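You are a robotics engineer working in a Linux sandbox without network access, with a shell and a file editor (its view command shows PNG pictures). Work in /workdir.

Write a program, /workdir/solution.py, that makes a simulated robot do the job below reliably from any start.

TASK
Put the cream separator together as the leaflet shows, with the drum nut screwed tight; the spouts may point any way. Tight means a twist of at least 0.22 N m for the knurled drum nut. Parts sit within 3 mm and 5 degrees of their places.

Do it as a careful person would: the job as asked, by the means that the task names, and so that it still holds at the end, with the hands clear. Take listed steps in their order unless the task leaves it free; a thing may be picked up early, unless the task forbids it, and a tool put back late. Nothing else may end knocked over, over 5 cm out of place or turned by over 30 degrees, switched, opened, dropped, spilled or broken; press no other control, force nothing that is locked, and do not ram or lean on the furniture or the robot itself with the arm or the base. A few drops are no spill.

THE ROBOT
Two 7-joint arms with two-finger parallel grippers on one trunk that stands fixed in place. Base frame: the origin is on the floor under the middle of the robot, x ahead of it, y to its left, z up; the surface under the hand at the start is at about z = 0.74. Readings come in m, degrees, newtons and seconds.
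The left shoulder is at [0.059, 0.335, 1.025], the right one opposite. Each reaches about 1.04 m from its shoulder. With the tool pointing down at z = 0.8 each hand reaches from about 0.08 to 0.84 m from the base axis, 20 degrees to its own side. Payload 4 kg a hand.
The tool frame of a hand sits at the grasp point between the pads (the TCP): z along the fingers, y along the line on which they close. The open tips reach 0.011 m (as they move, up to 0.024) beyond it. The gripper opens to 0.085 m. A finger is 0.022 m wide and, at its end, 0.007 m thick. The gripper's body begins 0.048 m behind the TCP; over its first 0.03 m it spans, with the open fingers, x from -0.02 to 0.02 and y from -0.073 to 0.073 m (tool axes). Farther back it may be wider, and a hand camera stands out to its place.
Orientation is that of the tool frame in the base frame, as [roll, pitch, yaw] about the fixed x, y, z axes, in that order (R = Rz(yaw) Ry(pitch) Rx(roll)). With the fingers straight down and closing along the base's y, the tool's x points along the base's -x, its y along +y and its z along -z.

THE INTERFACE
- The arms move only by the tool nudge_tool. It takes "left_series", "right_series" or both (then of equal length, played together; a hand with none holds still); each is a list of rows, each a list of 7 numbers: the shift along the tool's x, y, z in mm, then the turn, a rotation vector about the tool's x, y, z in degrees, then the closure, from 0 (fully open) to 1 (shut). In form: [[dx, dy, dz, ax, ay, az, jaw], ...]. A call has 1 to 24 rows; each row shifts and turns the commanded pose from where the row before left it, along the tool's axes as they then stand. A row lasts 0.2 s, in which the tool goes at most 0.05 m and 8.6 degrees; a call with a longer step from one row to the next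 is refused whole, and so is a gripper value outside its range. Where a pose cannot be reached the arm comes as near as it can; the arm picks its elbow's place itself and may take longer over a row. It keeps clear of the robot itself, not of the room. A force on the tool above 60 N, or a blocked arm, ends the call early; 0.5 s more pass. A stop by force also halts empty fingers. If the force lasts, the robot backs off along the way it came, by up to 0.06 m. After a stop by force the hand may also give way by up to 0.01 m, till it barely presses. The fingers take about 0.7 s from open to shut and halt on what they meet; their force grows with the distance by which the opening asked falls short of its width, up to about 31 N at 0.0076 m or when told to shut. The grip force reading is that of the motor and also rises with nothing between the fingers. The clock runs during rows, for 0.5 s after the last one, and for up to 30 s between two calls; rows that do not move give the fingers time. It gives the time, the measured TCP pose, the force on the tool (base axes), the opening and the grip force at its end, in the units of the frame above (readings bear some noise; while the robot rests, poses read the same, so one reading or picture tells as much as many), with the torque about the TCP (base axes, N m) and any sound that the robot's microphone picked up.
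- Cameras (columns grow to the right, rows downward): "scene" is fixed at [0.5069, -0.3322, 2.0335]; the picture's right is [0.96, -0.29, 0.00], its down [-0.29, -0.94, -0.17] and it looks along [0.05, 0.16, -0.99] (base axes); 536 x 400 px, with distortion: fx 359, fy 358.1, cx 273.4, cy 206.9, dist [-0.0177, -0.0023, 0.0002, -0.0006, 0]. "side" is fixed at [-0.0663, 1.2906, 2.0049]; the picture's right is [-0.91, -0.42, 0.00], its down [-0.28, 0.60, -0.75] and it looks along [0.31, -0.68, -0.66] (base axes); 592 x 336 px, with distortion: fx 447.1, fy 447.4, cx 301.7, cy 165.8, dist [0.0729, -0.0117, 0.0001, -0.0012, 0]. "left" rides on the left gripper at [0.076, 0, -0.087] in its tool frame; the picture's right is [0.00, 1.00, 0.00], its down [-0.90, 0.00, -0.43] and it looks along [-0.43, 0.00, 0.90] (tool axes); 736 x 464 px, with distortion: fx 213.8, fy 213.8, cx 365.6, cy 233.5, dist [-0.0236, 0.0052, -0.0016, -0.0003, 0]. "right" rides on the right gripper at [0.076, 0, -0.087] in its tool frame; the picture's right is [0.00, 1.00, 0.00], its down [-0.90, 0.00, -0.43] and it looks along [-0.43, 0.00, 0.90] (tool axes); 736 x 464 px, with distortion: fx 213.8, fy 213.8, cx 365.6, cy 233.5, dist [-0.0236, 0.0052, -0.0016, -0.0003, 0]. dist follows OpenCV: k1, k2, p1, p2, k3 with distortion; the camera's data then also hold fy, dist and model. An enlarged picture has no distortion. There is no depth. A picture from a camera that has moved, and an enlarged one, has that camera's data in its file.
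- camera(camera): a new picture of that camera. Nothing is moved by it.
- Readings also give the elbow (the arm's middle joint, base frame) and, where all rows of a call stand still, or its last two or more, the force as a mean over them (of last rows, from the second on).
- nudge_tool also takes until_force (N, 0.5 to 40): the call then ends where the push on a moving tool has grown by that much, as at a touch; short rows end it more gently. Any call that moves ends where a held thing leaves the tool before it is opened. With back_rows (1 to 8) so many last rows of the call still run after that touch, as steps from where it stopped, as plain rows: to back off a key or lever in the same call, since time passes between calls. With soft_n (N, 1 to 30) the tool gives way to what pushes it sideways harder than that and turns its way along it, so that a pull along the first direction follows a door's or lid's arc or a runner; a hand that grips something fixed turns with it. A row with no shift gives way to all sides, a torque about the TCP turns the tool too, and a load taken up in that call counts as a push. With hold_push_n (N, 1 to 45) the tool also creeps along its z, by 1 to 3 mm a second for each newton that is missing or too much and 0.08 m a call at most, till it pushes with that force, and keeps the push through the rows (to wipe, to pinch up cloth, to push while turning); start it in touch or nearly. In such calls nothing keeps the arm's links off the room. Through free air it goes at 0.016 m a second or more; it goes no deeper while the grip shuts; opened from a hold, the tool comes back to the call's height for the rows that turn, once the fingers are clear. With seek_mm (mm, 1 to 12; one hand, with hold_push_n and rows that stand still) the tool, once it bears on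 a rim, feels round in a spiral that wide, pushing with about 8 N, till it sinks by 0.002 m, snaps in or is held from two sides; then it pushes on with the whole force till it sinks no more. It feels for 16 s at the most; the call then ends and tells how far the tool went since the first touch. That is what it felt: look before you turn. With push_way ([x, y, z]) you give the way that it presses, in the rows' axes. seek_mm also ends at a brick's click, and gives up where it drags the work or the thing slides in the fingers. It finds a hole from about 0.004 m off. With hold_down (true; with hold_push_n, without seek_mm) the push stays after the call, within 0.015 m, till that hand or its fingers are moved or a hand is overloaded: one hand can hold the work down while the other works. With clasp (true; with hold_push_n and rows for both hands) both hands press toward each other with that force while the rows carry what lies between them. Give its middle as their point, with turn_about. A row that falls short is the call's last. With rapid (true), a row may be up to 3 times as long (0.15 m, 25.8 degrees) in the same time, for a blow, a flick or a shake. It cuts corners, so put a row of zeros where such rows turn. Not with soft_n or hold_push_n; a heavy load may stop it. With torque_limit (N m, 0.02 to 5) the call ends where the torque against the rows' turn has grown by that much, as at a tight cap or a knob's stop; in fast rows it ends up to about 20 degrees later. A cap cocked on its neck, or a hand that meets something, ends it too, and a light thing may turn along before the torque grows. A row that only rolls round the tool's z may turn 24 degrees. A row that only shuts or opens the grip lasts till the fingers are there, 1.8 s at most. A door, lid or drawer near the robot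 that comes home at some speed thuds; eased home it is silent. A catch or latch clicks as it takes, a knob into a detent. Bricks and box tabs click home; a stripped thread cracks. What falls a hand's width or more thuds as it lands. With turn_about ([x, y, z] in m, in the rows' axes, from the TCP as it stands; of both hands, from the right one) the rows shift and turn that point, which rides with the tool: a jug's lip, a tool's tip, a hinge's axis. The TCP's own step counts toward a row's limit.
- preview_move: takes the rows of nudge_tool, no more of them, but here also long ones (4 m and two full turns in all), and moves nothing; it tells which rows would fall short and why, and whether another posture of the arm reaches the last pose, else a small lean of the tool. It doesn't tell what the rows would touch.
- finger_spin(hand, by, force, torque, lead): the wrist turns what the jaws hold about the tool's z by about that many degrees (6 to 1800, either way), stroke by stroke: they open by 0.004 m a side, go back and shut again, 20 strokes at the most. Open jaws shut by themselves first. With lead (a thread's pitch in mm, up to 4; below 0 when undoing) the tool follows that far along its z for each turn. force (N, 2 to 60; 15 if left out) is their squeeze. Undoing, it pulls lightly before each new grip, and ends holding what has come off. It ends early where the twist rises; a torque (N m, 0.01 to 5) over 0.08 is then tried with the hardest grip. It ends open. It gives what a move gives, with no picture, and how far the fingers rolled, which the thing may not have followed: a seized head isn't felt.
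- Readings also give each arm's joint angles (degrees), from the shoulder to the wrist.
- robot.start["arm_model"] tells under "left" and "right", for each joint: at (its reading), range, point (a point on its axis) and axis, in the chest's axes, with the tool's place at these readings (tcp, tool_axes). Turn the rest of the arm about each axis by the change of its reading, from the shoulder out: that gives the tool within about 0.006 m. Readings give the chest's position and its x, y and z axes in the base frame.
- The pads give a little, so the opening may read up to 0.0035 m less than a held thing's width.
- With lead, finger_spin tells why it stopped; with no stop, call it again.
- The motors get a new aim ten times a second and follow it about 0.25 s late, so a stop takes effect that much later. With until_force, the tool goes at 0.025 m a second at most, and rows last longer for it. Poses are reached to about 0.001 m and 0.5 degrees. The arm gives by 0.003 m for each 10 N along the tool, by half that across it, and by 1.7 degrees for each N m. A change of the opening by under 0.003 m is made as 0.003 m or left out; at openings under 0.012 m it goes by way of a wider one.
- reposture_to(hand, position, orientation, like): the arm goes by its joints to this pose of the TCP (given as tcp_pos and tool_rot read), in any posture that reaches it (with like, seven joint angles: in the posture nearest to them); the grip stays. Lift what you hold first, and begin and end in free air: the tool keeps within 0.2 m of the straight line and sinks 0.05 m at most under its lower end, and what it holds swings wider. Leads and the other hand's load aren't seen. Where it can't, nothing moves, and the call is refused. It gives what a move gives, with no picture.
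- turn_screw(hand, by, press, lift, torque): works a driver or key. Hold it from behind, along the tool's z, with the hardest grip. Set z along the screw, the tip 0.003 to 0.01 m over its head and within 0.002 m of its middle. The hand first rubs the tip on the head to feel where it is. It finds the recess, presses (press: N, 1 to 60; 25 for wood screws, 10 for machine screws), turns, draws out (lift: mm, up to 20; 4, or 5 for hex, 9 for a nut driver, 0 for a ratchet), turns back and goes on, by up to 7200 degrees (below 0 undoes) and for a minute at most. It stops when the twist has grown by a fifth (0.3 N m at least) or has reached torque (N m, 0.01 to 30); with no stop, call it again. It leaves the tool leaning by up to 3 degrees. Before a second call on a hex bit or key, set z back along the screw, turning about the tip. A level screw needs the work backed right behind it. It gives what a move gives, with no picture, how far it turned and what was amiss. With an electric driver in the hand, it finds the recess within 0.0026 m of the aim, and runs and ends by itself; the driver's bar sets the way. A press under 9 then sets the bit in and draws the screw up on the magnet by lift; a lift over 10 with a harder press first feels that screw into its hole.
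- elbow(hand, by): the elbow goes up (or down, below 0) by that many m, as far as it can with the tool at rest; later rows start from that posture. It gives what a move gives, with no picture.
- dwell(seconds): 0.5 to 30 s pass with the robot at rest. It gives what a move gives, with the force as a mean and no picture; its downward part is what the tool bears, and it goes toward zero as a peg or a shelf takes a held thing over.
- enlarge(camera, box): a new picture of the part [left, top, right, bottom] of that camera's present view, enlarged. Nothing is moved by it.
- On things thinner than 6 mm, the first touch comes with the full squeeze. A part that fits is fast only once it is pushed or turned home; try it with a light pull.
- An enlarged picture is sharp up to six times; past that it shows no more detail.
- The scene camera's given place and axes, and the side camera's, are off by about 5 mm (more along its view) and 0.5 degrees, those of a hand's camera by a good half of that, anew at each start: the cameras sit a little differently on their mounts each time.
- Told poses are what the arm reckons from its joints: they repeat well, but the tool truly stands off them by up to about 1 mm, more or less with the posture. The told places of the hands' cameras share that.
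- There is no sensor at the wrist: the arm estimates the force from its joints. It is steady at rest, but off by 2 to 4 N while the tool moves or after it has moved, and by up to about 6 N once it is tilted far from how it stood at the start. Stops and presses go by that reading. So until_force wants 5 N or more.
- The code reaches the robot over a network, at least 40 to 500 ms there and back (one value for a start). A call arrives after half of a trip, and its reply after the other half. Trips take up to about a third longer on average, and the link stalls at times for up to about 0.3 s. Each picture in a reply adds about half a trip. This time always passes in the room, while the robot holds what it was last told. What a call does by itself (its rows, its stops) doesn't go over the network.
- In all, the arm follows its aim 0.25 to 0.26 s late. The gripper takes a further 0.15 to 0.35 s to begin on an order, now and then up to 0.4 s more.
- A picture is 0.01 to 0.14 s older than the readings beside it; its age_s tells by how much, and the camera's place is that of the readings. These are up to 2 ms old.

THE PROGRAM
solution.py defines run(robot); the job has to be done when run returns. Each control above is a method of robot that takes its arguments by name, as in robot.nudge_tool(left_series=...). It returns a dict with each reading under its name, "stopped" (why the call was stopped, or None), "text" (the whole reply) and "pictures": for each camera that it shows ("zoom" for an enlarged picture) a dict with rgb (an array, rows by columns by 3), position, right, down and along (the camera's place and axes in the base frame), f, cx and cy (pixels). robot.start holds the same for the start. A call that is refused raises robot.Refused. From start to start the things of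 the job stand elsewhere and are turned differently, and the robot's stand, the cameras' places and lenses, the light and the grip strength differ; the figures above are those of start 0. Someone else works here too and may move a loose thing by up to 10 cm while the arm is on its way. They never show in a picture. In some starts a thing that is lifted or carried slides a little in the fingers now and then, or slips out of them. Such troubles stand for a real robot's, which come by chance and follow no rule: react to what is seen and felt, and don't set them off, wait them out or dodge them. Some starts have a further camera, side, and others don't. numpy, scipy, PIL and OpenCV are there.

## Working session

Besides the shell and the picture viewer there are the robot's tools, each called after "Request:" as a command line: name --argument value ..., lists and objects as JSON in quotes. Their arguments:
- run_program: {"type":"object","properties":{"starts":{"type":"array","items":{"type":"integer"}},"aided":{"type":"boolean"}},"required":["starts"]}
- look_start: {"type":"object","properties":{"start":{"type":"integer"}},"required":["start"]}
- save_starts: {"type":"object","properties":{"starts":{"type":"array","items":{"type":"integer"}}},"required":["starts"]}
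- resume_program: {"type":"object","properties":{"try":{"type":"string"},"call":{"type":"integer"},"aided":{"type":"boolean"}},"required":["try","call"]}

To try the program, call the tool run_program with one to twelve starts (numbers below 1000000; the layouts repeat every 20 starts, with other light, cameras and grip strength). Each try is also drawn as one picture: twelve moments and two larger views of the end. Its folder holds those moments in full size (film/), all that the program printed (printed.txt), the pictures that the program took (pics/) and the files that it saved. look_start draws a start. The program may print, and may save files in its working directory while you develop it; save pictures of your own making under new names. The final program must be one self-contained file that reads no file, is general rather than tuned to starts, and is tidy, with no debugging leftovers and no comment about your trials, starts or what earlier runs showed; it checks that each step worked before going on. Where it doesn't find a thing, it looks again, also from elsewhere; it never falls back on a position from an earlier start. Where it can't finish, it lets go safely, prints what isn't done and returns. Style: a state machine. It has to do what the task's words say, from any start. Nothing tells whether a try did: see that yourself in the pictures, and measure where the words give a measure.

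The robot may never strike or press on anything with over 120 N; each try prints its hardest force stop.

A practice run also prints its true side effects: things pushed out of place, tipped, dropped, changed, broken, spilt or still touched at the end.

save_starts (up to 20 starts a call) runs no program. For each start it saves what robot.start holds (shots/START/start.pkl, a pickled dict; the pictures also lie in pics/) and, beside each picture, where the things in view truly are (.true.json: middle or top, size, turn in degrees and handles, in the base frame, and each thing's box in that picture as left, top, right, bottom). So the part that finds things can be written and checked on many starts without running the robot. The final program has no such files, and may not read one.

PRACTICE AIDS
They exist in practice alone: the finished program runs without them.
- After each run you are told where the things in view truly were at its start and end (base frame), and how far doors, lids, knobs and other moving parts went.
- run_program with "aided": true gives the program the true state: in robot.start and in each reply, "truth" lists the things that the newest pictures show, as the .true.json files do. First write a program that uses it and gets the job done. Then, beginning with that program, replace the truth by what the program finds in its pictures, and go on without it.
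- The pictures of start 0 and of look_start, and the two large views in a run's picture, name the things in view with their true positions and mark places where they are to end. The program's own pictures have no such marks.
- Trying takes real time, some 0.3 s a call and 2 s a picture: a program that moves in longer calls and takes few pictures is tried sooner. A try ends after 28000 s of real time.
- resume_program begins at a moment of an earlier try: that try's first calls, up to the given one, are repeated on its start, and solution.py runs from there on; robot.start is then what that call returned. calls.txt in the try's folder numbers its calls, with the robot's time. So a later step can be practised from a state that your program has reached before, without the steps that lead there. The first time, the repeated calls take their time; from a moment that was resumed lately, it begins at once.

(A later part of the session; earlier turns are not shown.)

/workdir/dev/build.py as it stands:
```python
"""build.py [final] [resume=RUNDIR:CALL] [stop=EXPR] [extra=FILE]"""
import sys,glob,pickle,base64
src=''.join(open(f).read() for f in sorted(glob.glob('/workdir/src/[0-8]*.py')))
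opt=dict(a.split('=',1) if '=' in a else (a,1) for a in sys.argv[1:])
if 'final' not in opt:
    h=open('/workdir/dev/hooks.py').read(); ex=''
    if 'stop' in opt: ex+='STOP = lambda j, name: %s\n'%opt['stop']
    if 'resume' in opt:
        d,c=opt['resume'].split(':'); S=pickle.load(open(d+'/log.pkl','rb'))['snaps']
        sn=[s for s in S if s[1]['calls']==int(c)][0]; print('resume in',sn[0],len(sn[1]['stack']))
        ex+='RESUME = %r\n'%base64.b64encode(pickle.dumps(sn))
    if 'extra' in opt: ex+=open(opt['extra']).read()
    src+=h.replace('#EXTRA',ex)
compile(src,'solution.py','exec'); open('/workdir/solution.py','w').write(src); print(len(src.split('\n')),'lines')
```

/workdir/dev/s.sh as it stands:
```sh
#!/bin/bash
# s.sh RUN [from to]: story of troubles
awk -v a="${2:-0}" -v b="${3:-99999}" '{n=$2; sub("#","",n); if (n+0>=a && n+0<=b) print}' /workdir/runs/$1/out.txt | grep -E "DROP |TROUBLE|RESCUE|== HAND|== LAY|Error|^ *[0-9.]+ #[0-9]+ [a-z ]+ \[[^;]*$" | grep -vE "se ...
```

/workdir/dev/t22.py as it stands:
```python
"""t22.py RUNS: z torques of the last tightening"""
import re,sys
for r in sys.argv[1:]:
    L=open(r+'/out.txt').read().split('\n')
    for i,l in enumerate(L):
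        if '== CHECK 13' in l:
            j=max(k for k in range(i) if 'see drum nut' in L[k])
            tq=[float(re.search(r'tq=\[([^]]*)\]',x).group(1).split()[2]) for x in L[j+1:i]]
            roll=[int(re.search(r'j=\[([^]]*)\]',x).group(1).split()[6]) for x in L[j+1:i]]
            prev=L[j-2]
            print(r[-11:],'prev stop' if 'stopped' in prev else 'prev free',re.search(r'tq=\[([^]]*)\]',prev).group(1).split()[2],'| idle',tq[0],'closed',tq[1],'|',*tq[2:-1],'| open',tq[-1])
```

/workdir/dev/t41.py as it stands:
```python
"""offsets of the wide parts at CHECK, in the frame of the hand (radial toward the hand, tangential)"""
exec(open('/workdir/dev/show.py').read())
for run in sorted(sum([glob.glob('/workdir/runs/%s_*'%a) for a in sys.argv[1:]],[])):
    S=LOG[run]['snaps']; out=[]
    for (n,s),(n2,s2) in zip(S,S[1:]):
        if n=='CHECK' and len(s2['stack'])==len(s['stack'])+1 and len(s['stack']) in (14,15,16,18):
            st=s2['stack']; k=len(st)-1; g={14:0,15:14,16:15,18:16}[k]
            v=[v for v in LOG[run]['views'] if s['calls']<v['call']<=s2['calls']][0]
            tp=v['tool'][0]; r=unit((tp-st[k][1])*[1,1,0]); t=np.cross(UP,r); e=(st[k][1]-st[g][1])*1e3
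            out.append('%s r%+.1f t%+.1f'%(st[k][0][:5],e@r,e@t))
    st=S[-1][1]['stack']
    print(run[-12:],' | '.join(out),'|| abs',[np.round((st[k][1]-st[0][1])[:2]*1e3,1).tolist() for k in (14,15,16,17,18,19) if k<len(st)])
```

View /workdir/runs/052_start151/film.png

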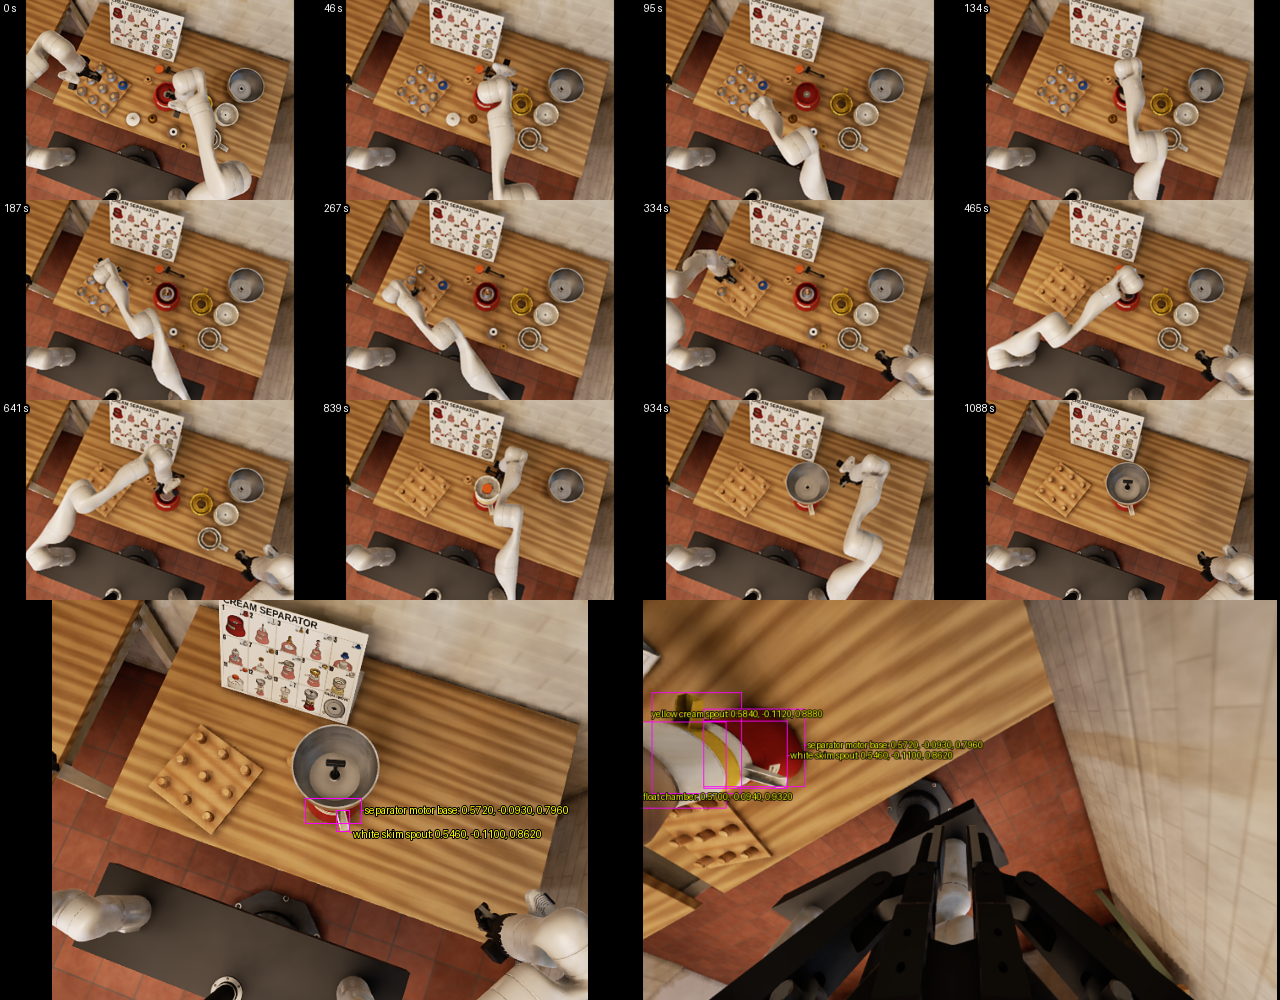

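```bash
cd /workdir && cp -r src backup/src_h && python3 dev/build.py
```

```text
2408 lines
```

Request:
run_program --starts '[152,153,154,155,156,157,158,159,160,161,162,163]'

```text
start 152: the program ran to its end; ended at 860 s after 446 calls; force stops 0; side effects: none; picture: runs/053_start152/film.png
truly, at the start (base frame, m): separator motor base middle [0.533, -0.275, 0.796], turned 3.0 degrees; drum base middle [0.384, -0.088, 0.787], turned -95.0 degrees; brass distributor middle [0.487, -0.134, 0.768], turned -91.0 degrees; cone disc middle [0.385, 0.192, 0.771], turned -84.0 degrees; cone disc middle [0.394, 0.104, 0.771], turned -84.0 degrees; cone disc middle [0.403, 0.016, 0.771], turned -84.0 degrees; cone disc middle [0.472, 0.201, 0.771], turned -84.0 degrees; cone disc middle [0.481, 0.113, 0.771], turned -84.0 degrees; cone disc middle [0.49, 0.025, 0.771], turned -84.0 degrees; cone disc middle [0.56, 0.209, 0.771], turned -84.0 degrees; cone disc middle [0.569, 0.122, 0.771], turned -84.0 degrees; blue parting cone middle [0.578, 0.034, 0.776], turned -84.0 degrees; drum hood middle [0.38, -0.269, 0.774], turned 98.0 degrees; white skim spout middle [0.398, -0.627, 0.756], turned -32.0 degrees; yellow cream spout middle [0.625, -0.465, 0.756], turned 91.0 degrees; float chamber middle [0.59, -0.643, 0.774], turned -89.0 degrees
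truly, at the end (base frame, m): separator motor base middle [0.533, -0.275, 0.796], turned 3.0 degrees; drum base middle [0.533, -0.275, 0.875], turned -91.0 degrees; brass distributor middle [0.533, -0.275, 0.869], turned -115.0 degrees; cone disc middle [0.533, -0.275, 0.879], turned -98.0 degrees; cone disc middle [0.533, -0.275, 0.867], turned -87.0 degrees; cone disc middle [0.533, -0.275, 0.856], turned -84.0 degrees; cone disc middle [0.533, -0.275, 0.871], turned -87.0 degrees; cone disc middle [0.534, -0.276, 0.86], turned -84.0 degrees; cone disc middle [0.533, -0.275, 0.852], turned -83.0 degrees; cone disc middle [0.533, -0.274, 0.875], turned -109.0 degrees; cone disc middle [0.533, -0.275, 0.864], turned -84.0 degrees; blue parting cone middle [0.533, -0.275, 0.888], turned -87.0 degrees; drum hood middle [0.533, -0.274, 0.875], turned 83.0 degrees; white skim spout middle [0.515, -0.301, 0.862], turned -36.0 degrees; yellow cream spout middle [0.542, -0.254, 0.888], turned 159.0 degrees; float chamber middle [0.533, -0.274, 0.932], turned -90.0 degrees
stack 20

start 153: the program ran to its end; ended at 964 s after 469 calls; force stops 0; side effects: none; picture: runs/053_start153/film.png
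truly, at the start (base frame, m): separator motor base middle [0.535, -0.103, 0.796], turned -89.0 degrees; drum base middle [0.36, 0.055, 0.787], turned -90.0 degrees; brass distributor middle [0.376, -0.039, 0.768], turned 152.0 degrees; cone disc middle [0.364, 0.34, 0.771], turned -95.0 degrees; cone disc middle [0.357, 0.253, 0.771], turned -95.0 degrees; cone disc middle [0.35, 0.165, 0.771], turned -95.0 degrees; cone disc middle [0.452, 0.333, 0.771], turned -95.0 degrees; cone disc middle [0.445, 0.246, 0.771], turned -95.0 degrees; cone disc middle [0.438, 0.158, 0.771], turned -95.0 degrees; cone disc middle [0.539, 0.326, 0.771], turned -95.0 degrees; cone disc middle [0.532, 0.238, 0.771], turned -95.0 degrees; blue parting cone middle [0.525, 0.151, 0.776], turned -95.0 degrees; drum hood middle [0.359, -0.139, 0.774], turned 23.0 degrees; white skim spout middle [0.38, -0.411, 0.756], turned -177.0 degrees; yellow cream spout middle [0.659, -0.271, 0.756], turned 90.0 degrees; float chamber middle [0.531, -0.462, 0.774], turned -89.0 degrees
truly, at the end (base frame, m): separator motor base middle [0.535, -0.103, 0.796], turned -89.0 degrees; drum base middle [0.535, -0.103, 0.875], turned -93.0 degrees; brass distributor middle [0.535, -0.102, 0.869], turned 141.0 degrees; cone disc middle [0.536, -0.102, 0.879], turned -114.0 degrees; cone disc middle [0.535, -0.102, 0.867], turned -98.0 degrees; cone disc middle [0.535, -0.102, 0.856], turned -94.0 degrees; cone disc middle [0.536, -0.102, 0.875], turned -101.0 degrees; cone disc middle [0.536, -0.102, 0.864], turned -101.0 degrees; cone disc middle [0.535, -0.102, 0.852], turned -100.0 degrees; cone disc middle [0.535, -0.102, 0.871], turned -101.0 degrees; cone disc middle [0.536, -0.102, 0.86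], turned -109.0 degrees; blue parting cone middle [0.535, -0.102, 0.888], turned -100.0 degrees; drum hood middle [0.535, -0.102, 0.875], turned 18.0 degrees; white skim spout middle [0.534, -0.071, 0.862], turned -178.0 degrees; yellow cream spout middle [0.558, -0.098, 0.888], turned 100.0 degrees; float chamber middle [0.535, -0.103, 0.932], turned -90.0 degrees
stack 20 ['#225 the left  row 7 (left hand): the held thing left the tool; the command', '#354 the skim spout is not where it was']

start 154: the program ran to its end; ended at 825 s after 455 calls; force stops 0; side effects: none; picture: runs/053_start154/film.png
truly, at the start (base frame, m): separator motor base middle [0.48, -0.2, 0.796], turned -90.0 degrees; drum base middle [0.287, -0.073, 0.787], turned 11.0 degrees; brass distributor middle [0.38, -0.337, 0.768], turned 52.0 degrees; cone disc middle [0.298, 0.219, 0.771], turned -78.0 degrees; cone disc middle [0.316, 0.133, 0.771], turned -78.0 degrees; cone disc middle [0.335, 0.047, 0.771], turned -78.0 degrees; cone disc middle [0.384, 0.237, 0.771], turned -78.0 degrees; cone disc middle [0.402, 0.151, 0.771], turned -78.0 degrees; cone disc middle [0.421, 0.065, 0.771], turned -78.0 degrees; cone disc middle [0.47, 0.256, 0.771], turned -78.0 degrees; cone disc middle [0.488, 0.169, 0.771], turned -78.0 degrees; blue parting cone middle [0.507, 0.083, 0.776], turned -78.0 degrees; drum hood middle [0.324, -0.217, 0.774], turned 36.0 degrees; white skim spout middle [0.291, -0.545, 0.756], turned -17.0 degrees; yellow cream spout middle [0.53, -0.423, 0.756], turned 98.0 degrees; float chamber middle [0.49, -0.59, 0.774], turned -89.0 degrees
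truly, at the end (base frame, m): separator motor base middle [0.48, -0.2, 0.796], turned -90.0 degrees; drum base middle [0.48, -0.2, 0.875], turned -4.0 degrees; brass distributor middle [0.48, -0.2, 0.869], turned 47.0 degrees; cone disc middle [0.479, -0.2, 0.879], turned -94.0 degrees; cone disc middle [0.48, -0.2, 0.867], turned -84.0 degrees; cone disc middle [0.48, -0.199, 0.856], turned -81.0 degrees; cone disc middle [0.479, -0.2, 0.871], turned -84.0 degrees; cone disc middle [0.48, -0.2, 0.86], turned -80.0 degrees; cone disc middle [0.48, -0.199, 0.852], turned -81.0 degrees; cone disc middle [0.479, -0.2, 0.875], turned -93.0 degrees; cone disc middle [0.48, -0.2, 0.864], turned -83.0 degrees; blue parting cone middle [0.48, -0.201, 0.888], turned -84.0 degrees; drum hood middle [0.48, -0.201, 0.875], turned 30.0 degrees; white skim spout middle [0.461, -0.222, 0.862], turned -41.0 degrees; yellow cream spout middle [0.503, -0.197, 0.888], turned 98.0 degrees; float chamber middle [0.48, -0.2, 0.932], turned -86.0 degrees
stack 20

start 155: the program ran to its end; ended at 972 s after 455 calls; force stops 0; side effects: none; picture: runs/053_start155/film.png
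truly, at the start (base frame, m): separator motor base middle [0.763, -0.318, 0.796], turned -97.0 degrees; drum base middle [0.28, -0.08, 0.787], turned -78.0 degrees; brass distributor middle [0.417, -0.221, 0.768], turned 85.0 degrees; cone disc middle [0.326, 0.251, 0.771], turned -104.0 degrees; cone disc middle [0.305, 0.166, 0.771], turned -104.0 degrees; cone disc middle [0.284, 0.08, 0.771], turned -104.0 degrees; cone disc middle [0.411, 0.23, 0.771], turned -104.0 degrees; cone disc middle [0.39, 0.145, 0.771], turned -104.0 degrees; cone disc middle [0.369, 0.059, 0.771], turned -104.0 degrees; cone disc middle [0.496, 0.209, 0.771], turned -104.0 degrees; cone disc middle [0.475, 0.124, 0.771], turned -104.0 degrees; blue parting cone middle [0.455, 0.038, 0.776], turned -104.0 degrees; drum hood middle [0.307, -0.192, 0.774], turned -77.0 degrees; white skim spout middle [0.31, -0.537, 0.756], turned -8.0 degrees; yellow cream spout middle [0.506, -0.456, 0.756], turned 88.0 degrees; float chamber middle [0.537, -0.633, 0.774], turned -51.0 degrees
truly, at the end (base frame, m): separator motor base middle [0.763, -0.318, 0.796], turned -97.0 degrees; drum base middle [0.763, -0.318, 0.875], turned -11.0 degrees; brass distributor middle [0.763, -0.318, 0.869], turned 153.0 degrees; cone disc middle [0.763, -0.318, 0.879], turned -137.0 degrees; cone disc middle [0.763, -0.318, 0.875], turned -143.0 degrees; cone disc middle [0.763, -0.318, 0.867], turned -103.0 degrees; cone disc middle [0.763, -0.319, 0.871], turned -134.0 degrees; cone disc middle [0.763, -0.318, 0.864], turned -135.0 degrees; cone disc middle [0.763, -0.318, 0.856], turned -108.0 degrees; cone disc middle [0.762, -0.318, 0.86], turned -121.0 degrees; cone disc middle [0.762, -0.318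, 0.852], turned -121.0 degrees; blue parting cone middle [0.763, -0.318, 0.888], turned -119.0 degrees; drum hood middle [0.763, -0.318, 0.875], turned -54.0 degrees; white skim spout middle [0.741, -0.338, 0.862], turned -49.0 degrees; yellow cream spout middle [0.783, -0.331, 0.888], turned 52.0 degrees; float chamber middle [0.765, -0.316, 0.932], turned -48.0 degrees
stack 20

start 156: the program ran to its end; ended at 1024 s after 480 calls; force stops 0; side effects: none; picture: runs/053_start156/film.png
truly, at the start (base frame, m): separator motor base middle [0.47, -0.239, 0.796], turned -93.0 degrees; drum base middle [0.301, -0.045, 0.787], turned -72.0 degrees; brass distributor middle [0.3, -0.15, 0.768], turned -90.0 degrees; cone disc middle [0.396, 0.273, 0.771], turned -100.0 degrees; cone disc middle [0.381, 0.186, 0.771], turned -100.0 degrees; cone disc middle [0.366, 0.1, 0.771], turned -100.0 degrees; cone disc middle [0.482, 0.258, 0.771], turned -100.0 degrees; cone disc middle [0.468, 0.172, 0.771], turned -100.0 degrees; cone disc middle [0.453, 0.085, 0.771], turned -100.0 degrees; cone disc middle [0.569, 0.244, 0.771], turned -100.0 degrees; cone disc middle [0.554, 0.157, 0.771], turned -100.0 degrees; blue parting cone middle [0.54, 0.07, 0.776], turned -100.0 degrees; drum hood middle [0.31, -0.291, 0.774], turned -45.0 degrees; white skim spout middle [0.32, -0.465, 0.756], turned -3.0 degrees; yellow cream spout middle [0.696, -0.317, 0.756], turned -22.0 degrees; float chamber middle [0.485, -0.548, 0.774], turned -89.0 degrees
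truly, at the end (base frame, m): separator motor base middle [0.47, -0.239, 0.796], turned -93.0 degrees; drum base middle [0.47, -0.239, 0.875], turned -97.0 degrees; brass distributor middle [0.471, -0.239, 0.869], turned -99.0 degrees; cone disc middle [0.471, -0.239, 0.879], turned -125.0 degrees; cone disc middle [0.472, -0.24, 0.867], turned -106.0 degrees; cone disc middle [0.471, -0.238, 0.856], turned -109.0 degrees; cone disc middle [0.471, -0.239, 0.875], turned -120.0 degrees; cone disc middle [0.472, -0.239, 0.864], turned -109.0 degrees; cone disc middle [0.472, -0.239, 0.852], turned -109.0 degrees; cone disc middle [0.472, -0.239, 0.871], turned -102.0 degrees; cone disc middle [0.472, -0.238, 0.86], turned -103.0 degrees; blue parting cone middle [0.472, -0.239, 0.888], turned -103.0 degrees; drum hood middle [0.471, -0.239, 0.875], turned -38.0 degrees; white skim spout middle [0.471, -0.27, 0.862], turned 1.0 degrees; yellow cream spout middle [0.463, -0.261, 0.888], turned -19.0 degrees; float chamber middle [0.47, -0.239, 0.932], turned -91.0 degrees
stack 20

start 157: the program ran to its end; ended at 920 s after 456 calls; force stops 0; side effects: none; picture: runs/053_start157/film.png
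truly, at the start (base frame, m): separator motor base middle [0.48, -0.2, 0.796], turned -90.0 degrees; drum base middle [0.317, -0.048, 0.787], turned -108.0 degrees; brass distributor middle [0.282, -0.148, 0.768], turned -93.0 degrees; cone disc middle [0.282, 0.244, 0.771], turned -89.0 degrees; cone disc middle [0.283, 0.156, 0.771], turned -89.0 degrees; cone disc middle [0.285, 0.068, 0.771], turned -89.0 degrees; cone disc middle [0.37, 0.245, 0.771], turned -89.0 degrees; cone disc middle [0.371, 0.157, 0.771], turned -89.0 degrees; cone disc middle [0.372, 0.069, 0.771], turned -89.0 degrees; cone disc middle [0.458, 0.246, 0.771], turned -89.0 degrees; cone disc middle [0.459, 0.158, 0.771], turned -89.0 degrees; blue parting cone middle [0.46, 0.07, 0.776], turned -89.0 degrees; drum hood middle [0.292, -0.235, 0.774], turned 5.0 degrees; white skim spout middle [0.341, -0.485, 0.756], turned 170.0 degrees; yellow cream spout middle [0.539, -0.427, 0.756], turned 179.0 degrees; float chamber middle [0.542, -0.608, 0.774], turned 90.0 degrees
truly, at the end (base frame, m): separator motor base middle [0.48, -0.2, 0.796], turned -90.0 degrees; drum base middle [0.48, -0.2, 0.875], turned -94.0 degrees; brass distributor middle [0.48, -0.199, 0.869], turned -96.0 degrees; cone disc middle [0.48, -0.199, 0.879], turned -96.0 degrees; cone disc middle [0.481, -0.199, 0.867], turned -98.0 degrees; cone disc middle [0.48, -0.198, 0.856], turned -95.0 degrees; cone disc middle [0.48, -0.199, 0.875], turned -98.0 degrees; cone disc middle [0.481, -0.199, 0.864], turned -94.0 degrees; cone disc middle [0.48, -0.198, 0.852], turned -94.0 degrees; cone disc middle [0.479, -0.199, 0.871], turned -109.0 degrees; cone disc middle [0.48, -0.199, 0.86], turned -94.0 degrees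; blue parting cone middle [0.48, -0.2, 0.888], turned -93.0 degrees; drum hood middle [0.48, -0.201, 0.875], turned 2.0 degrees; white skim spout middle [0.487, -0.17, 0.862], turned 166.0 degrees; yellow cream spout middle [0.482, -0.176, 0.888], turned 175.0 degrees; float chamber middle [0.48, -0.199, 0.932], turned 102.0 degrees
stack 20

start 158: the program ran to its end; ended at 946 s after 481 calls; force stops 0; side effects: none; picture: runs/053_start158/film.png
truly, at the start (base frame, m): separator motor base middle [0.768, -0.138, 0.796], turned 19.0 degrees; drum base middle [0.353, 0.019, 0.787], turned -102.0 degrees; brass distributor middle [0.36, -0.164, 0.768], turned 126.0 degrees; cone disc middle [0.373, 0.348, 0.771], turned -100.0 degrees; cone disc middle [0.357, 0.261, 0.771], turned -100.0 degrees; cone disc middle [0.342, 0.174, 0.771], turned -100.0 degrees; cone disc middle [0.459, 0.332, 0.771], turned -100.0 degrees; cone disc middle [0.444, 0.245, 0.771], turned -100.0 degrees; cone disc middle [0.428, 0.159, 0.771], turned -100.0 degrees; cone disc middle [0.546, 0.316, 0.771], turned -100.0 degrees; cone disc middle [0.53, 0.23, 0.771], turned -100.0 degrees; blue parting cone middle [0.515, 0.143, 0.776], turned -100.0 degrees; drum hood middle [0.516, -0.192, 0.774], turned 6.0 degrees; white skim spout middle [0.377, -0.475, 0.756], turned -2.0 degrees; yellow cream spout middle [0.592, -0.356, 0.756], turned 88.0 degrees; float chamber middle [0.546, -0.52, 0.774], turned -102.0 degrees
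truly, at the end (base frame, m): separator motor base middle [0.768, -0.138, 0.796], turned 19.0 degrees; drum base middle [0.768, -0.138, 0.875], turned -75.0 degrees; brass distributor middle [0.769, -0.138, 0.869], turned 163.0 degrees; cone disc middle [0.769, -0.138, 0.879], turned -103.0 degrees; cone disc middle [0.769, -0.138, 0.875], turned -107.0 degrees; cone disc middle [0.769, -0.138, 0.867], turned -96.0 degrees; cone disc middle [0.769, -0.138, 0.871], turned -95.0 degrees; cone disc middle [0.769, -0.137, 0.86], turned -109.0 degrees; cone disc middle [0.769, -0.138, 0.856], turned -113.0 degrees; cone disc middle [0.769, -0.138, 0.864], turned -99.0 degrees; cone disc middle [0.768, -0.138, 0.852], turned -108.0 degrees; blue parting cone middle [0.769, -0.138, 0.888], turned -97.0 degrees; drum hood middle [0.768, -0.138, 0.875], turned 56.0 degrees; white skim spout middle [0.759, -0.167, 0.862], turned -19.0 degrees; yellow cream spout middle [0.788, -0.15, 0.888], turned 58.0 degrees; float chamber middle [0.768, -0.138, 0.932], turned -104.0 degrees
stack 20

start 159: the program ran to its end; ended at 881 s after 429 calls; force stops 0; side effects: none; picture: runs/053_start159/film.png
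truly, at the start (base frame, m): separator motor base middle [0.527, -0.165, 0.796], turned -167.0 degrees; drum base middle [0.378, 0.048, 0.787], turned -84.0 degrees; brass distributor middle [0.327, -0.058, 0.768], turned 0.0 degrees; cone disc middle [0.372, 0.338, 0.771], turned -90.0 degrees; cone disc middle [0.372, 0.25, 0.771], turned -90.0 degrees; cone disc middle [0.372, 0.162, 0.771], turned -90.0 degrees; cone disc middle [0.46, 0.338, 0.771], turned -90.0 degrees; cone disc middle [0.46, 0.25, 0.771], turned -90.0 degrees; cone disc middle [0.46, 0.162, 0.771], turned -90.0 degrees; cone disc middle [0.548, 0.338, 0.771], turned -90.0 degrees; cone disc middle [0.548, 0.25, 0.771], turned -90.0 degrees; blue parting cone middle [0.548, 0.162, 0.776], turned -90.0 degrees; drum hood middle [0.325, -0.243, 0.774], turned 15.0 degrees; white skim spout middle [0.337, -0.507, 0.756], turned -30.0 degrees; yellow cream spout middle [0.784, -0.157, 0.756], turned 136.0 degrees; float chamber middle [0.554, -0.512, 0.774], turned -81.0 degrees
truly, at the end (base frame, m): separator motor base middle [0.527, -0.165, 0.796], turned -167.0 degrees; drum base middle [0.527, -0.165, 0.875], turned -81.0 degrees; brass distributor middle [0.527, -0.165, 0.869], turned -5.0 degrees; cone disc middle [0.528, -0.164, 0.879], turned -124.0 degrees; cone disc middle [0.528, -0.165, 0.867], turned -96.0 degrees; cone disc middle [0.528, -0.165, 0.856], turned -98.0 degrees; cone disc middle [0.527, -0.165, 0.875], turned -95.0 degrees; cone disc middle [0.528, -0.165, 0.864], turned -107.0 degrees; cone disc middle [0.527, -0.165, 0.852], turned -95.0 degrees; cone disc middle [0.528, -0.165, 0.871], turned -75.0 degrees; cone disc middle [0.528, -0.165, 0.86], turned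 -94.0 degrees; blue parting cone middle [0.528, -0.165, 0.888], turned -94.0 degrees; drum hood middle [0.527, -0.165, 0.875], turned 11.0 degrees; white skim spout middle [0.511, -0.19, 0.862], turned -31.0 degrees; yellow cream spout middle [0.548, -0.155, 0.888], turned 113.0 degrees; float chamber middle [0.528, -0.165, 0.932], turned -82.0 degrees
stack 20

start 160: the program ran to its end; ended at 973 s after 489 calls; force stops 0; side effects: none; picture: runs/053_start160/film.png
truly, at the start (base frame, m): separator motor base middle [0.581, -0.126, 0.796], turned -93.0 degrees; drum base middle [0.384, 0.034, 0.787], turned -67.0 degrees; brass distributor middle [0.514, 0.075, 0.768], turned 81.0 degrees; cone disc middle [0.375, 0.357, 0.771], turned -76.0 degrees; cone disc middle [0.396, 0.271, 0.771], turned -76.0 degrees; cone disc middle [0.417, 0.186, 0.771], turned -76.0 degrees; cone disc middle [0.461, 0.378, 0.771], turned -76.0 degrees; cone disc middle [0.481, 0.292, 0.771], turned -76.0 degrees; cone disc middle [0.502, 0.207, 0.771], turned -76.0 degrees; cone disc middle [0.546, 0.399, 0.771], turned -76.0 degrees; cone disc middle [0.567, 0.313, 0.771], turned -76.0 degrees; blue parting cone middle [0.588, 0.228, 0.776], turned -76.0 degrees; drum hood middle [0.37, -0.082, 0.774], turned -92.0 degrees; white skim spout middle [0.407, -0.544, 0.756], turned -18.0 degrees; yellow cream spout middle [0.643, -0.301, 0.756], turned 93.0 degrees; float chamber middle [0.613, -0.483, 0.774], turned -90.0 degrees
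truly, at the end (base frame, m): separator motor base middle [0.581, -0.126, 0.796], turned -93.0 degrees; drum base middle [0.581, -0.126, 0.875], turned -97.0 degrees; brass distributor middle [0.581, -0.126, 0.869], turned 78.0 degrees; cone disc middle [0.581, -0.126, 0.875], turned -83.0 degrees; cone disc middle [0.582, -0.126, 0.864], turned -88.0 degrees; cone disc middle [0.581, -0.126, 0.856], turned -76.0 degrees; cone disc middle [0.581, -0.126, 0.871], turned -65.0 degrees; cone disc middle [0.581, -0.126, 0.86], turned -79.0 degrees; cone disc middle [0.582, -0.126, 0.852], turned -75.0 degrees; cone disc middle [0.581, -0.126, 0.879], turned -75.0 degrees; cone disc middle [0.581, -0.126, 0.867], turned -75.0 degrees; blue parting cone middle [0.582, -0.126, 0.888], turned -80.0 degrees; drum hood middle [0.581, -0.126, 0.875], turned -100.0 degrees; white skim spout middle [0.559, -0.144, 0.862], turned -48.0 degrees; yellow cream spout middle [0.601, -0.136, 0.888], turned 61.0 degrees; float chamber middle [0.581, -0.125, 0.932], turned -91.0 degrees
stack 20 ['#236 the left  row 7 (left hand): the held thing left the tool; the command', '#248 the drum nut is not where it was', '#467 the left  row 5 (left hand): the held thing left the tool; the command']

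start 161: the program ran to its end; ended at 1033 s after 503 calls; force stops 0; side effects: none; picture: runs/053_start161/film.png
truly, at the start (base frame, m): separator motor base middle [0.53, -0.05, 0.796], turned -90.0 degrees; drum base middle [0.419, 0.115, 0.787], turned 30.0 degrees; brass distributor middle [0.396, -0.216, 0.768], turned 97.0 degrees; cone disc middle [0.412, 0.431, 0.771], turned -84.0 degrees; cone disc middle [0.421, 0.343, 0.771], turned -84.0 degrees; cone disc middle [0.43, 0.256, 0.771], turned -84.0 degrees; cone disc middle [0.5, 0.44, 0.771], turned -84.0 degrees; cone disc middle [0.509, 0.352, 0.771], turned -84.0 degrees; cone disc middle [0.517, 0.264, 0.771], turned -84.0 degrees; cone disc middle [0.587, 0.448, 0.771], turned -84.0 degrees; cone disc middle [0.596, 0.361, 0.771], turned -84.0 degrees; blue parting cone middle [0.605, 0.273, 0.776], turned -84.0 degrees; drum hood middle [0.36, -0.008, 0.774], turned 179.0 degrees; white skim spout middle [0.337, -0.379, 0.756], turned 174.0 degrees; yellow cream spout middle [0.642, -0.275, 0.756], turned 74.0 degrees; float chamber middle [0.524, -0.483, 0.774], turned -55.0 degrees
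truly, at the end (base frame, m): separator motor base middle [0.53, -0.05, 0.796], turned -90.0 degrees; drum base middle [0.53, -0.05, 0.875], turned -4.0 degrees; brass distributor middle [0.531, -0.05, 0.869], turned 93.0 degrees; cone disc middle [0.531, -0.05, 0.875], turned -89.0 degrees; cone disc middle [0.531, -0.05, 0.864], turned -87.0 degrees; cone disc middle [0.531, -0.049, 0.856], turned -89.0 degrees; cone disc middle [0.531, -0.05, 0.871], turned -50.0 degrees; cone disc middle [0.531, -0.05, 0.86], turned -91.0 degrees; cone disc middle [0.532, -0.05, 0.852], turned -90.0 degrees; cone disc middle [0.531, -0.05, 0.879], turned -83.0 degrees; cone disc middle [0.531, -0.05, 0.867], turned -90.0 degrees; blue parting cone middle [0.532, -0.05, 0.888], turned -89.0 degrees; drum hood middle [0.531, -0.05, 0.875], turned 175.0 degrees; white skim spout middle [0.524, -0.02, 0.862], turned -169.0 degrees; yellow cream spout middle [0.548, -0.064, 0.888], turned 50.0 degrees; float chamber middle [0.53, -0.05, 0.932], turned -50.0 degrees
stack 20 ['#157 the left  row 19 (left hand): the held thing left the tool; the comman', '#182 the cone disc lies otherwise than it seemed to', '#265 the left  row 5 (left hand): the held thing left the tool; the command', '#279 the left  row 7 (left hand): the held thing left the tool; the command']

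start 162: the program ran to its end; ended at 873 s after 432 calls; force stops 0; side effects: none; picture: runs/053_start162/film.png
truly, at the start (base frame, m): separator motor base middle [0.58, -0.15, 0.796], turned -90.0 degrees; drum base middle [0.377, -0.012, 0.787], turned -94.0 degrees; brass distributor middle [0.407, -0.098, 0.768], turned -92.0 degrees; cone disc middle [0.436, 0.281, 0.771], turned -61.0 degrees; cone disc middle [0.479, 0.204, 0.771], turned -61.0 degrees; cone disc middle [0.522, 0.127, 0.771], turned -61.0 degrees; cone disc middle [0.513, 0.323, 0.771], turned -61.0 degrees; cone disc middle [0.556, 0.247, 0.771], turned -61.0 degrees; cone disc middle [0.599, 0.17, 0.771], turned -61.0 degrees; cone disc middle [0.59, 0.366, 0.771], turned -61.0 degrees; cone disc middle [0.633, 0.289, 0.771], turned -61.0 degrees; blue parting cone middle [0.675, 0.212, 0.776], turned -61.0 degrees; drum hood middle [0.39, -0.225, 0.774], turned 105.0 degrees; white skim spout middle [0.399, -0.388, 0.756], turned 175.0 degrees; yellow cream spout middle [0.596, -0.33, 0.756], turned 91.0 degrees; float chamber middle [0.602, -0.482, 0.774], turned -95.0 degrees
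truly, at the end (base frame, m): separator motor base middle [0.58, -0.15, 0.796], turned -90.0 degrees; drum base middle [0.58, -0.15, 0.875], turned -94.0 degrees; brass distributor middle [0.58, -0.149, 0.869], turned -90.0 degrees; cone disc middle [0.581, -0.149, 0.871], turned -82.0 degrees; cone disc middle [0.58, -0.149, 0.86], turned -65.0 degrees; cone disc middle [0.58, -0.149, 0.852], turned -63.0 degrees; cone disc middle [0.58, -0.149, 0.875], turned -73.0 degrees; cone disc middle [0.58, -0.149, 0.864], turned -61.0 degrees; cone disc middle [0.581, -0.149, 0.856], turned -79.0 degrees; cone disc middle [0.581, -0.149, 0.879], turned -66.0 degrees; cone disc middle [0.58, -0.149, 0.867], turned -76.0 degrees; blue parting cone middle [0.58, -0.149, 0.888], turned -80.0 degrees; drum hood middle [0.58, -0.149, 0.875], turned 99.0 degrees; white skim spout middle [0.584, -0.119, 0.862], turned 171.0 degrees; yellow cream spout middle [0.6, -0.139, 0.888], turned 118.0 degrees; float chamber middle [0.579, -0.151, 0.932], turned -93.0 degrees
stack 20

start 163: the program ran to its end; ended at 914 s after 472 calls; force stops 0; side effects: none; picture: runs/053_start163/film.png
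truly, at the start (base frame, m): separator motor base middle [0.613, -0.205, 0.796], turned -5.0 degrees; drum base middle [0.444, -0.022, 0.787], turned -97.0 degrees; brass distributor middle [0.596, -0.38, 0.768], turned 150.0 degrees; cone disc middle [0.421, 0.282, 0.771], turned -86.0 degrees; cone disc middle [0.427, 0.194, 0.771], turned -86.0 degrees; cone disc middle [0.433, 0.106, 0.771], turned -86.0 degrees; cone disc middle [0.509, 0.288, 0.771], turned -86.0 degrees; cone disc middle [0.515, 0.2, 0.771], turned -86.0 degrees; cone disc middle [0.521, 0.112, 0.771], turned -86.0 degrees; cone disc middle [0.597, 0.294, 0.771], turned -86.0 degrees; cone disc middle [0.603, 0.206, 0.771], turned -86.0 degrees; blue parting cone middle [0.609, 0.118, 0.776], turned -86.0 degrees; drum hood middle [0.387, -0.281, 0.774], turned 107.0 degrees; white skim spout middle [0.393, -0.54, 0.756], turned 147.0 degrees; yellow cream spout middle [0.856, -0.594, 0.756], turned 34.0 degrees; float chamber middle [0.593, -0.643, 0.774], turned 102.0 degrees
truly, at the end (base frame, m): separator motor base middle [0.613, -0.205, 0.796], turned -5.0 degrees; drum base middle [0.613, -0.205, 0.875], turned -99.0 degrees; brass distributor middle [0.613, -0.205, 0.869], turned 146.0 degrees; cone disc middle [0.614, -0.206, 0.879], turned -115.0 degrees; cone disc middle [0.614, -0.206, 0.867], turned -94.0 degrees; cone disc middle [0.614, -0.205, 0.856], turned -90.0 degrees; cone disc middle [0.613, -0.206, 0.875], turned -94.0 degrees; cone disc middle [0.613, -0.206, 0.864], turned -100.0 degrees; cone disc middle [0.615, -0.205, 0.852], turned -82.0 degrees; cone disc middle [0.614, -0.206, 0.871], turned -78.0 degrees; cone disc middle [0.613, -0.205, 0.86],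 turned -97.0 degrees; blue parting cone middle [0.614, -0.205, 0.888], turned -93.0 degrees; drum hood middle [0.614, -0.205, 0.875], turned 110.0 degrees; white skim spout middle [0.6, -0.177, 0.862], turned -154.0 degrees; yellow cream spout middle [0.624, -0.224, 0.888], turned 31.0 degrees; float chamber middle [0.613, -0.205, 0.932], turned 101.0 degrees
stack 20 ['#205 the right  row 6 (right hand): the held thing left the tool; the comma']
```

```bash
cd /workdir && python3 dev/t22.py runs/053_* | cut -c1-200; python3 dev/t41.py 053 | cut -c1-220; python3 dev/t48.py 053 2>&1 | tail -14 | cut -c1-200
```

```text
53_start152 prev free 0.01 | idle -0.07 closed -0.09 | 0.15 0.2 0.12 0.05 0.05 -0.05 0.04 0.01 -0.04 -0.1 -0.09 0.19 0.31 0.35 0.39 0.23 0.27 0.17 0.25 0.11 0.25 | open 0.0
53_start153 prev stop 0.03 | idle -0.02 closed -0.03 | 0.01 0.03 0.23 0.19 0.14 0.1 0.04 0.29 0.53 0.56 | open 0.04
53_start154 prev stop 0. | idle -0.13 closed -0.18 | -0.14 -0.09 0.1 0.3 0.49 0.57 | open -0.05
53_start155 prev stop -0.02 | idle 0.07 closed 0.04 | 0.31 0.34 0.5 0.69 | open 0.0
53_start156 prev stop -0.06 | idle 0.12 closed 0.11 | 0.18 0.23 0.12 0.13 0.29 0.44 0.64 | open 0.07
53_start157 prev stop -0.09 | idle -0.09 closed -0.14 | 0.09 0.05 0.13 0.05 0.06 0.05 -0.06 -0.08 0.18 0.38 0.46 | open -0.18
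53_start158 prev stop 0.02 | idle -0.01 closed 0.0 | 0.12 0.09 0.02 0.11 0.07 0.47 0.64 | open 0.04
53_start159 prev stop -0.27 | idle 0.0 closed -0.04 | -0.06 0.01 0.07 -0.04 -0.29 0.14 0.33 0.67 | open -0.06
53_start160 prev stop 0.03 | idle -0.02 closed -0.01 | 0.0 -0.06 0.14 0.46 0.58 | open 0.01
53_start161 prev stop 0.02 | idle -0.21 closed 0.01 | -0.19 0.04 0.57 0.67 | open -0.04
53_start162 prev stop -0.04 | idle 0.12 closed 0.16 | 0.23 0.28 0.36 0.22 0.2 -0.02 -0.03 -0.15 0.11 0.48 0.71 | open 0.19
53_start163 prev stop 0.06 | idle 0.01 closed 0.02 | 0.2 0.18 0.17 0.08 0.08 0.03 0.02 0.01 -0.16 -0.14 -0.19 0.05 0.28 0.47 0.5 | open 0.04
053_start152 skim  r-1.0 t-0.5 | cream r+0.4 t-1.2 | float r+0.1 t-0.1 | bowl r+0.9 t+0.3 || abs [[0.1, -1.1], [0.8, -0.2], [0.7, -0.2], [0.2, -0.4], [0.2, 0.5], [-0.4, -2.0]]
053_start153 skim  r-1.7 t+0.4 | cream r+0.9 t+0.0 | float r-0.2 t-0.3 | bowl r+0.1 t+1.0 || abs [[0.2, 1.8], [0.2, 0.9], [0.6, 0.7], [-0.0, 0.7], [-0.4, 0.4], [-3.7, -0.4]]
053_start154 skim  r-0.7 t+0.3 | cream r+0.7 t+0.3 | float r+0.8 t-0.1 | bowl r-0.3 t+0.2 || abs [[0.7, 0.0], [0.3, 0.7], [-0.0, -0.1], [0.3, -0.8], [-0.1, -0.4], [0.3, 1.8]]
053_start155 skim  r-1.0 t+0.5 | cream r+0.2 t-0.3 | float r+0.4 t-0.4 | bowl r-1.2 t+0.1 || abs [[1.0, -0.4], [0.7, -0.3], [0.2, -0.5], [-0.2, -1.2], [0.7, 0.6], [-1.1, -1.6]]
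053_start156 skim  r-0.1 t-0.4 | cream r-0.1 t+0.1 | float r+0.1 t-0.2 | bowl r+0.1 t-0.1 || abs [[0.3, -0.3], [0.3, -0.4], [-0.0, -0.4], [-0.7, -0.2], [0.1, -0.3], [-0.1, 1.6]]
053_start157 skim  r-0.7 t+0.2 | cream r-0.3 t-0.4 | float r-1.0 t-0.7 | bowl r+0.7 t-0.1 || abs [[0.1, 0.8], [0.6, 0.7], [1.4, -0.2], [1.0, -0.4], [1.2, 0.4], [-0.3, 2.9]]
053_start158 skim  r-0.3 t+0.5 | cream r-1.1 t+0.1 | float r+0.5 t-0.1 | bowl r-0.8 t+0.2 || abs [[0.2, -0.6], [0.1, 0.5], [0.1, -0.0], [0.2, -1.2], [0.4, 0.7], [-1.4, 1.8]]
053_start159 skim  r-0.8 t+0.4 | cream r-0.2 t-0.2 | float r+0.4 t+0.1 | bowl r-1.3 t-0.1 || abs [[0.0, 0.9], [0.3, 0.9], [0.3, 0.5], [-0.1, -0.1], [1.4, -0.3], [-1.6, -0.8]]
053_start160 skim  r-1.1 t+0.1 | cream r-0.1 t-0.1 | float r+0.8 t-0.2 | bowl r-0.4 t+1.2 || abs [[0.5, 1.0], [0.5, 1.0], [0.3, 0.3], [-0.6, 0.2], [1.5, 0.7], [1.4, 3.4]]
053_start161 skim  r-0.5 t-0.4 | cream r-0.9 t+0.1 | float r+1.5 t+0.2 | bowl r-0.4 t+0.4 || abs [[0.1, -0.6], [0.2, 0.3], [-0.4, 1.8], [-0.5, 1.6], [-0.5, 1.3], [-3.5, -0.2]]
053_start162 skim  r-0.9 t+0.3 | cream r+0.8 t+0.5 | float r-0.1 t-0.2 | bowl r+0.7 t+0.1 || abs [[-0.1, 1.0], [0.3, 0.1], [0.5, 0.1], [0.2, -0.1], [-0.1, 0.5], [0.3, -1.3]]
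053_start163 skim  r-1.1 t+0.5 | cream r-1.0 t+0.7 | float r-0.0 t-1.1 | bowl r+0.1 t+0.4 || abs [[0.5, 1.1], [-0.4, 0.3], [0.7, 0.2], [0.1, -0.0], [0.3, 0.1], [0.1, -2.1]]
053 drum base median 5.0 extra looks 11 [1.1 4.4 4.5 4.7 4.8 5.  5.1 5.4 6.3 6.3 6.4 6.6]
053 distributor median 0.5 extra looks 1 [0.  0.2 0.3 0.3 0.3 0.4 0.6 0.7 0.8 0.9 1.  2. ]
053 cone disc median 8.1 extra looks 0 [17.4 19.8 19.9 20.  20.2 20.3 20.6 20.7 20.7 20.7 20.8 20.8]
053 parting cone median -0.5 extra looks 1 [-3.5 -1.6 -1.5 -1.1 -0.9 -0.6 -0.5 -0.5 -0.4 -0.2 -0.1  4.9]
053 drum hood median -0.2 extra looks 0 [-1.2 -0.4 -0.3 -0.3 -0.2 -0.2 -0.1 -0.1  0.6  0.7  0.9  1. ]
053 drum nut median 12.3 extra looks 0 [11.7 11.8 11.9 12.  12.2 12.2 12.4 12.7 12.7 12.7 13.1 13.7]
053 skim spout median -0.3 extra looks 0 [-0.9 -0.6 -0.6 -0.6 -0.5 -0.4 -0.2 -0.2 -0.1 -0.   0.4  0.5]
053 cream spout median -0.1 extra looks 0 [-1.  -0.7 -0.4 -0.4 -0.3 -0.1 -0.1  0.   0.1  0.1  0.7  0.9]
053 float chamber median 0.0 extra looks 0 [-0.6 -0.2 -0.2 -0.2 -0.1 -0.   0.1  0.1  0.2  0.2  0.3  0.8]
053 float median 2.7 extra looks 2 [2.  2.1 2.1 2.2 2.2 2.6 2.7 2.7 2.9 3.  3.1 4.6]
053 bowl median 0.7 extra looks 0 [-0.3  0.1  0.1  0.1  0.4  0.5  0.9  0.9  0.9  1.   1.2  1.3]
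053 tap median -1.3 extra looks 0 [-2.2 -1.9 -1.8 -1.7 -1.6 -1.4 -1.3 -1.1 -0.9 -0.5 -0.5  0.5]
```

```bash
cd /workdir && for s in 153 160 161 163; do echo "-- $s"; bash dev/s.sh 053_start$s | cut -c1-170 | head -24; done
```

```text
-- 153
#225 TROUBLE 1 the left arm did not get where it was sent: stopped in row 7 (left hand): the held thing left t
#232 drum nut [343 -199 740]
#354 TROUBLE 1 the skim spout is not where it was
#362 skim spout [401 -348 740]
#419 == TAKE 18 tap at [828 -259 752] tilt 93 right cost 2 lean 12 take -47 w8 h88 RESCUE spot [758 -335 752]
#427 == LAY 18 right cost 3 spot [758 -335 752] 
-- 160
#236 TROUBLE 1 the left arm did not get where it was sent: stopped in row 7 (left hand): the held thing left t
#246 drum nut [417 -260 740]
#248 TROUBLE 2 the drum nut is not where it was
#257 drum nut [338 -315 740]
#467 TROUBLE 1 the left arm did not get where it was sent: stopped in row 5 (left hand): the held thing left t
#472 tap [807 128 753] t93
-- 161
#157 TROUBLE 1 the left arm did not get where it was sent: stopped in row 19 (left hand): the held thing left 
#164 cone disc [447 152 740]
#164 == TAKE 8 cone disc at [447 152 740] tilt 0 left cost 2 lean -0 take -10 w9 h15 RESCUE
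#175 == LAY 8 left cost 1 spot [595 361 763. ] 
#182 TROUBLE 3 the cone disc lies otherwise than it seemed to
#265 TROUBLE 1 the left arm did not get where it was sent: stopped in row 5 (left hand): the held thing left t
#272 drum nut [353 -120 740]
#279 TROUBLE 2 the left arm did not get where it was sent: stopped in row 7 (left hand): the held thing left t
#286 drum nut [400 -99 740]
#451 == TAKE 18 tap at [693 -58 752] tilt 93 right cost 3 lean 12 take 3 w8 h56 RESCUE spot [644 21 752]
#459 == LAY 18 right cost 3 spot [644 21 752] 
-- 163
#205 TROUBLE 1 the right arm did not get where it was sent: stopped in row 6 (right hand): the held thing left
#212 drum hood [391 -265 739]
#422 == TAKE 18 tap at [670 -106 752] tilt 93 right cost 4 lean 0 take 76 w8 h56 RESCUE spot [715 -341 752]
#430 == LAY 18 right cost 4 spot [715 -341 752] 
```

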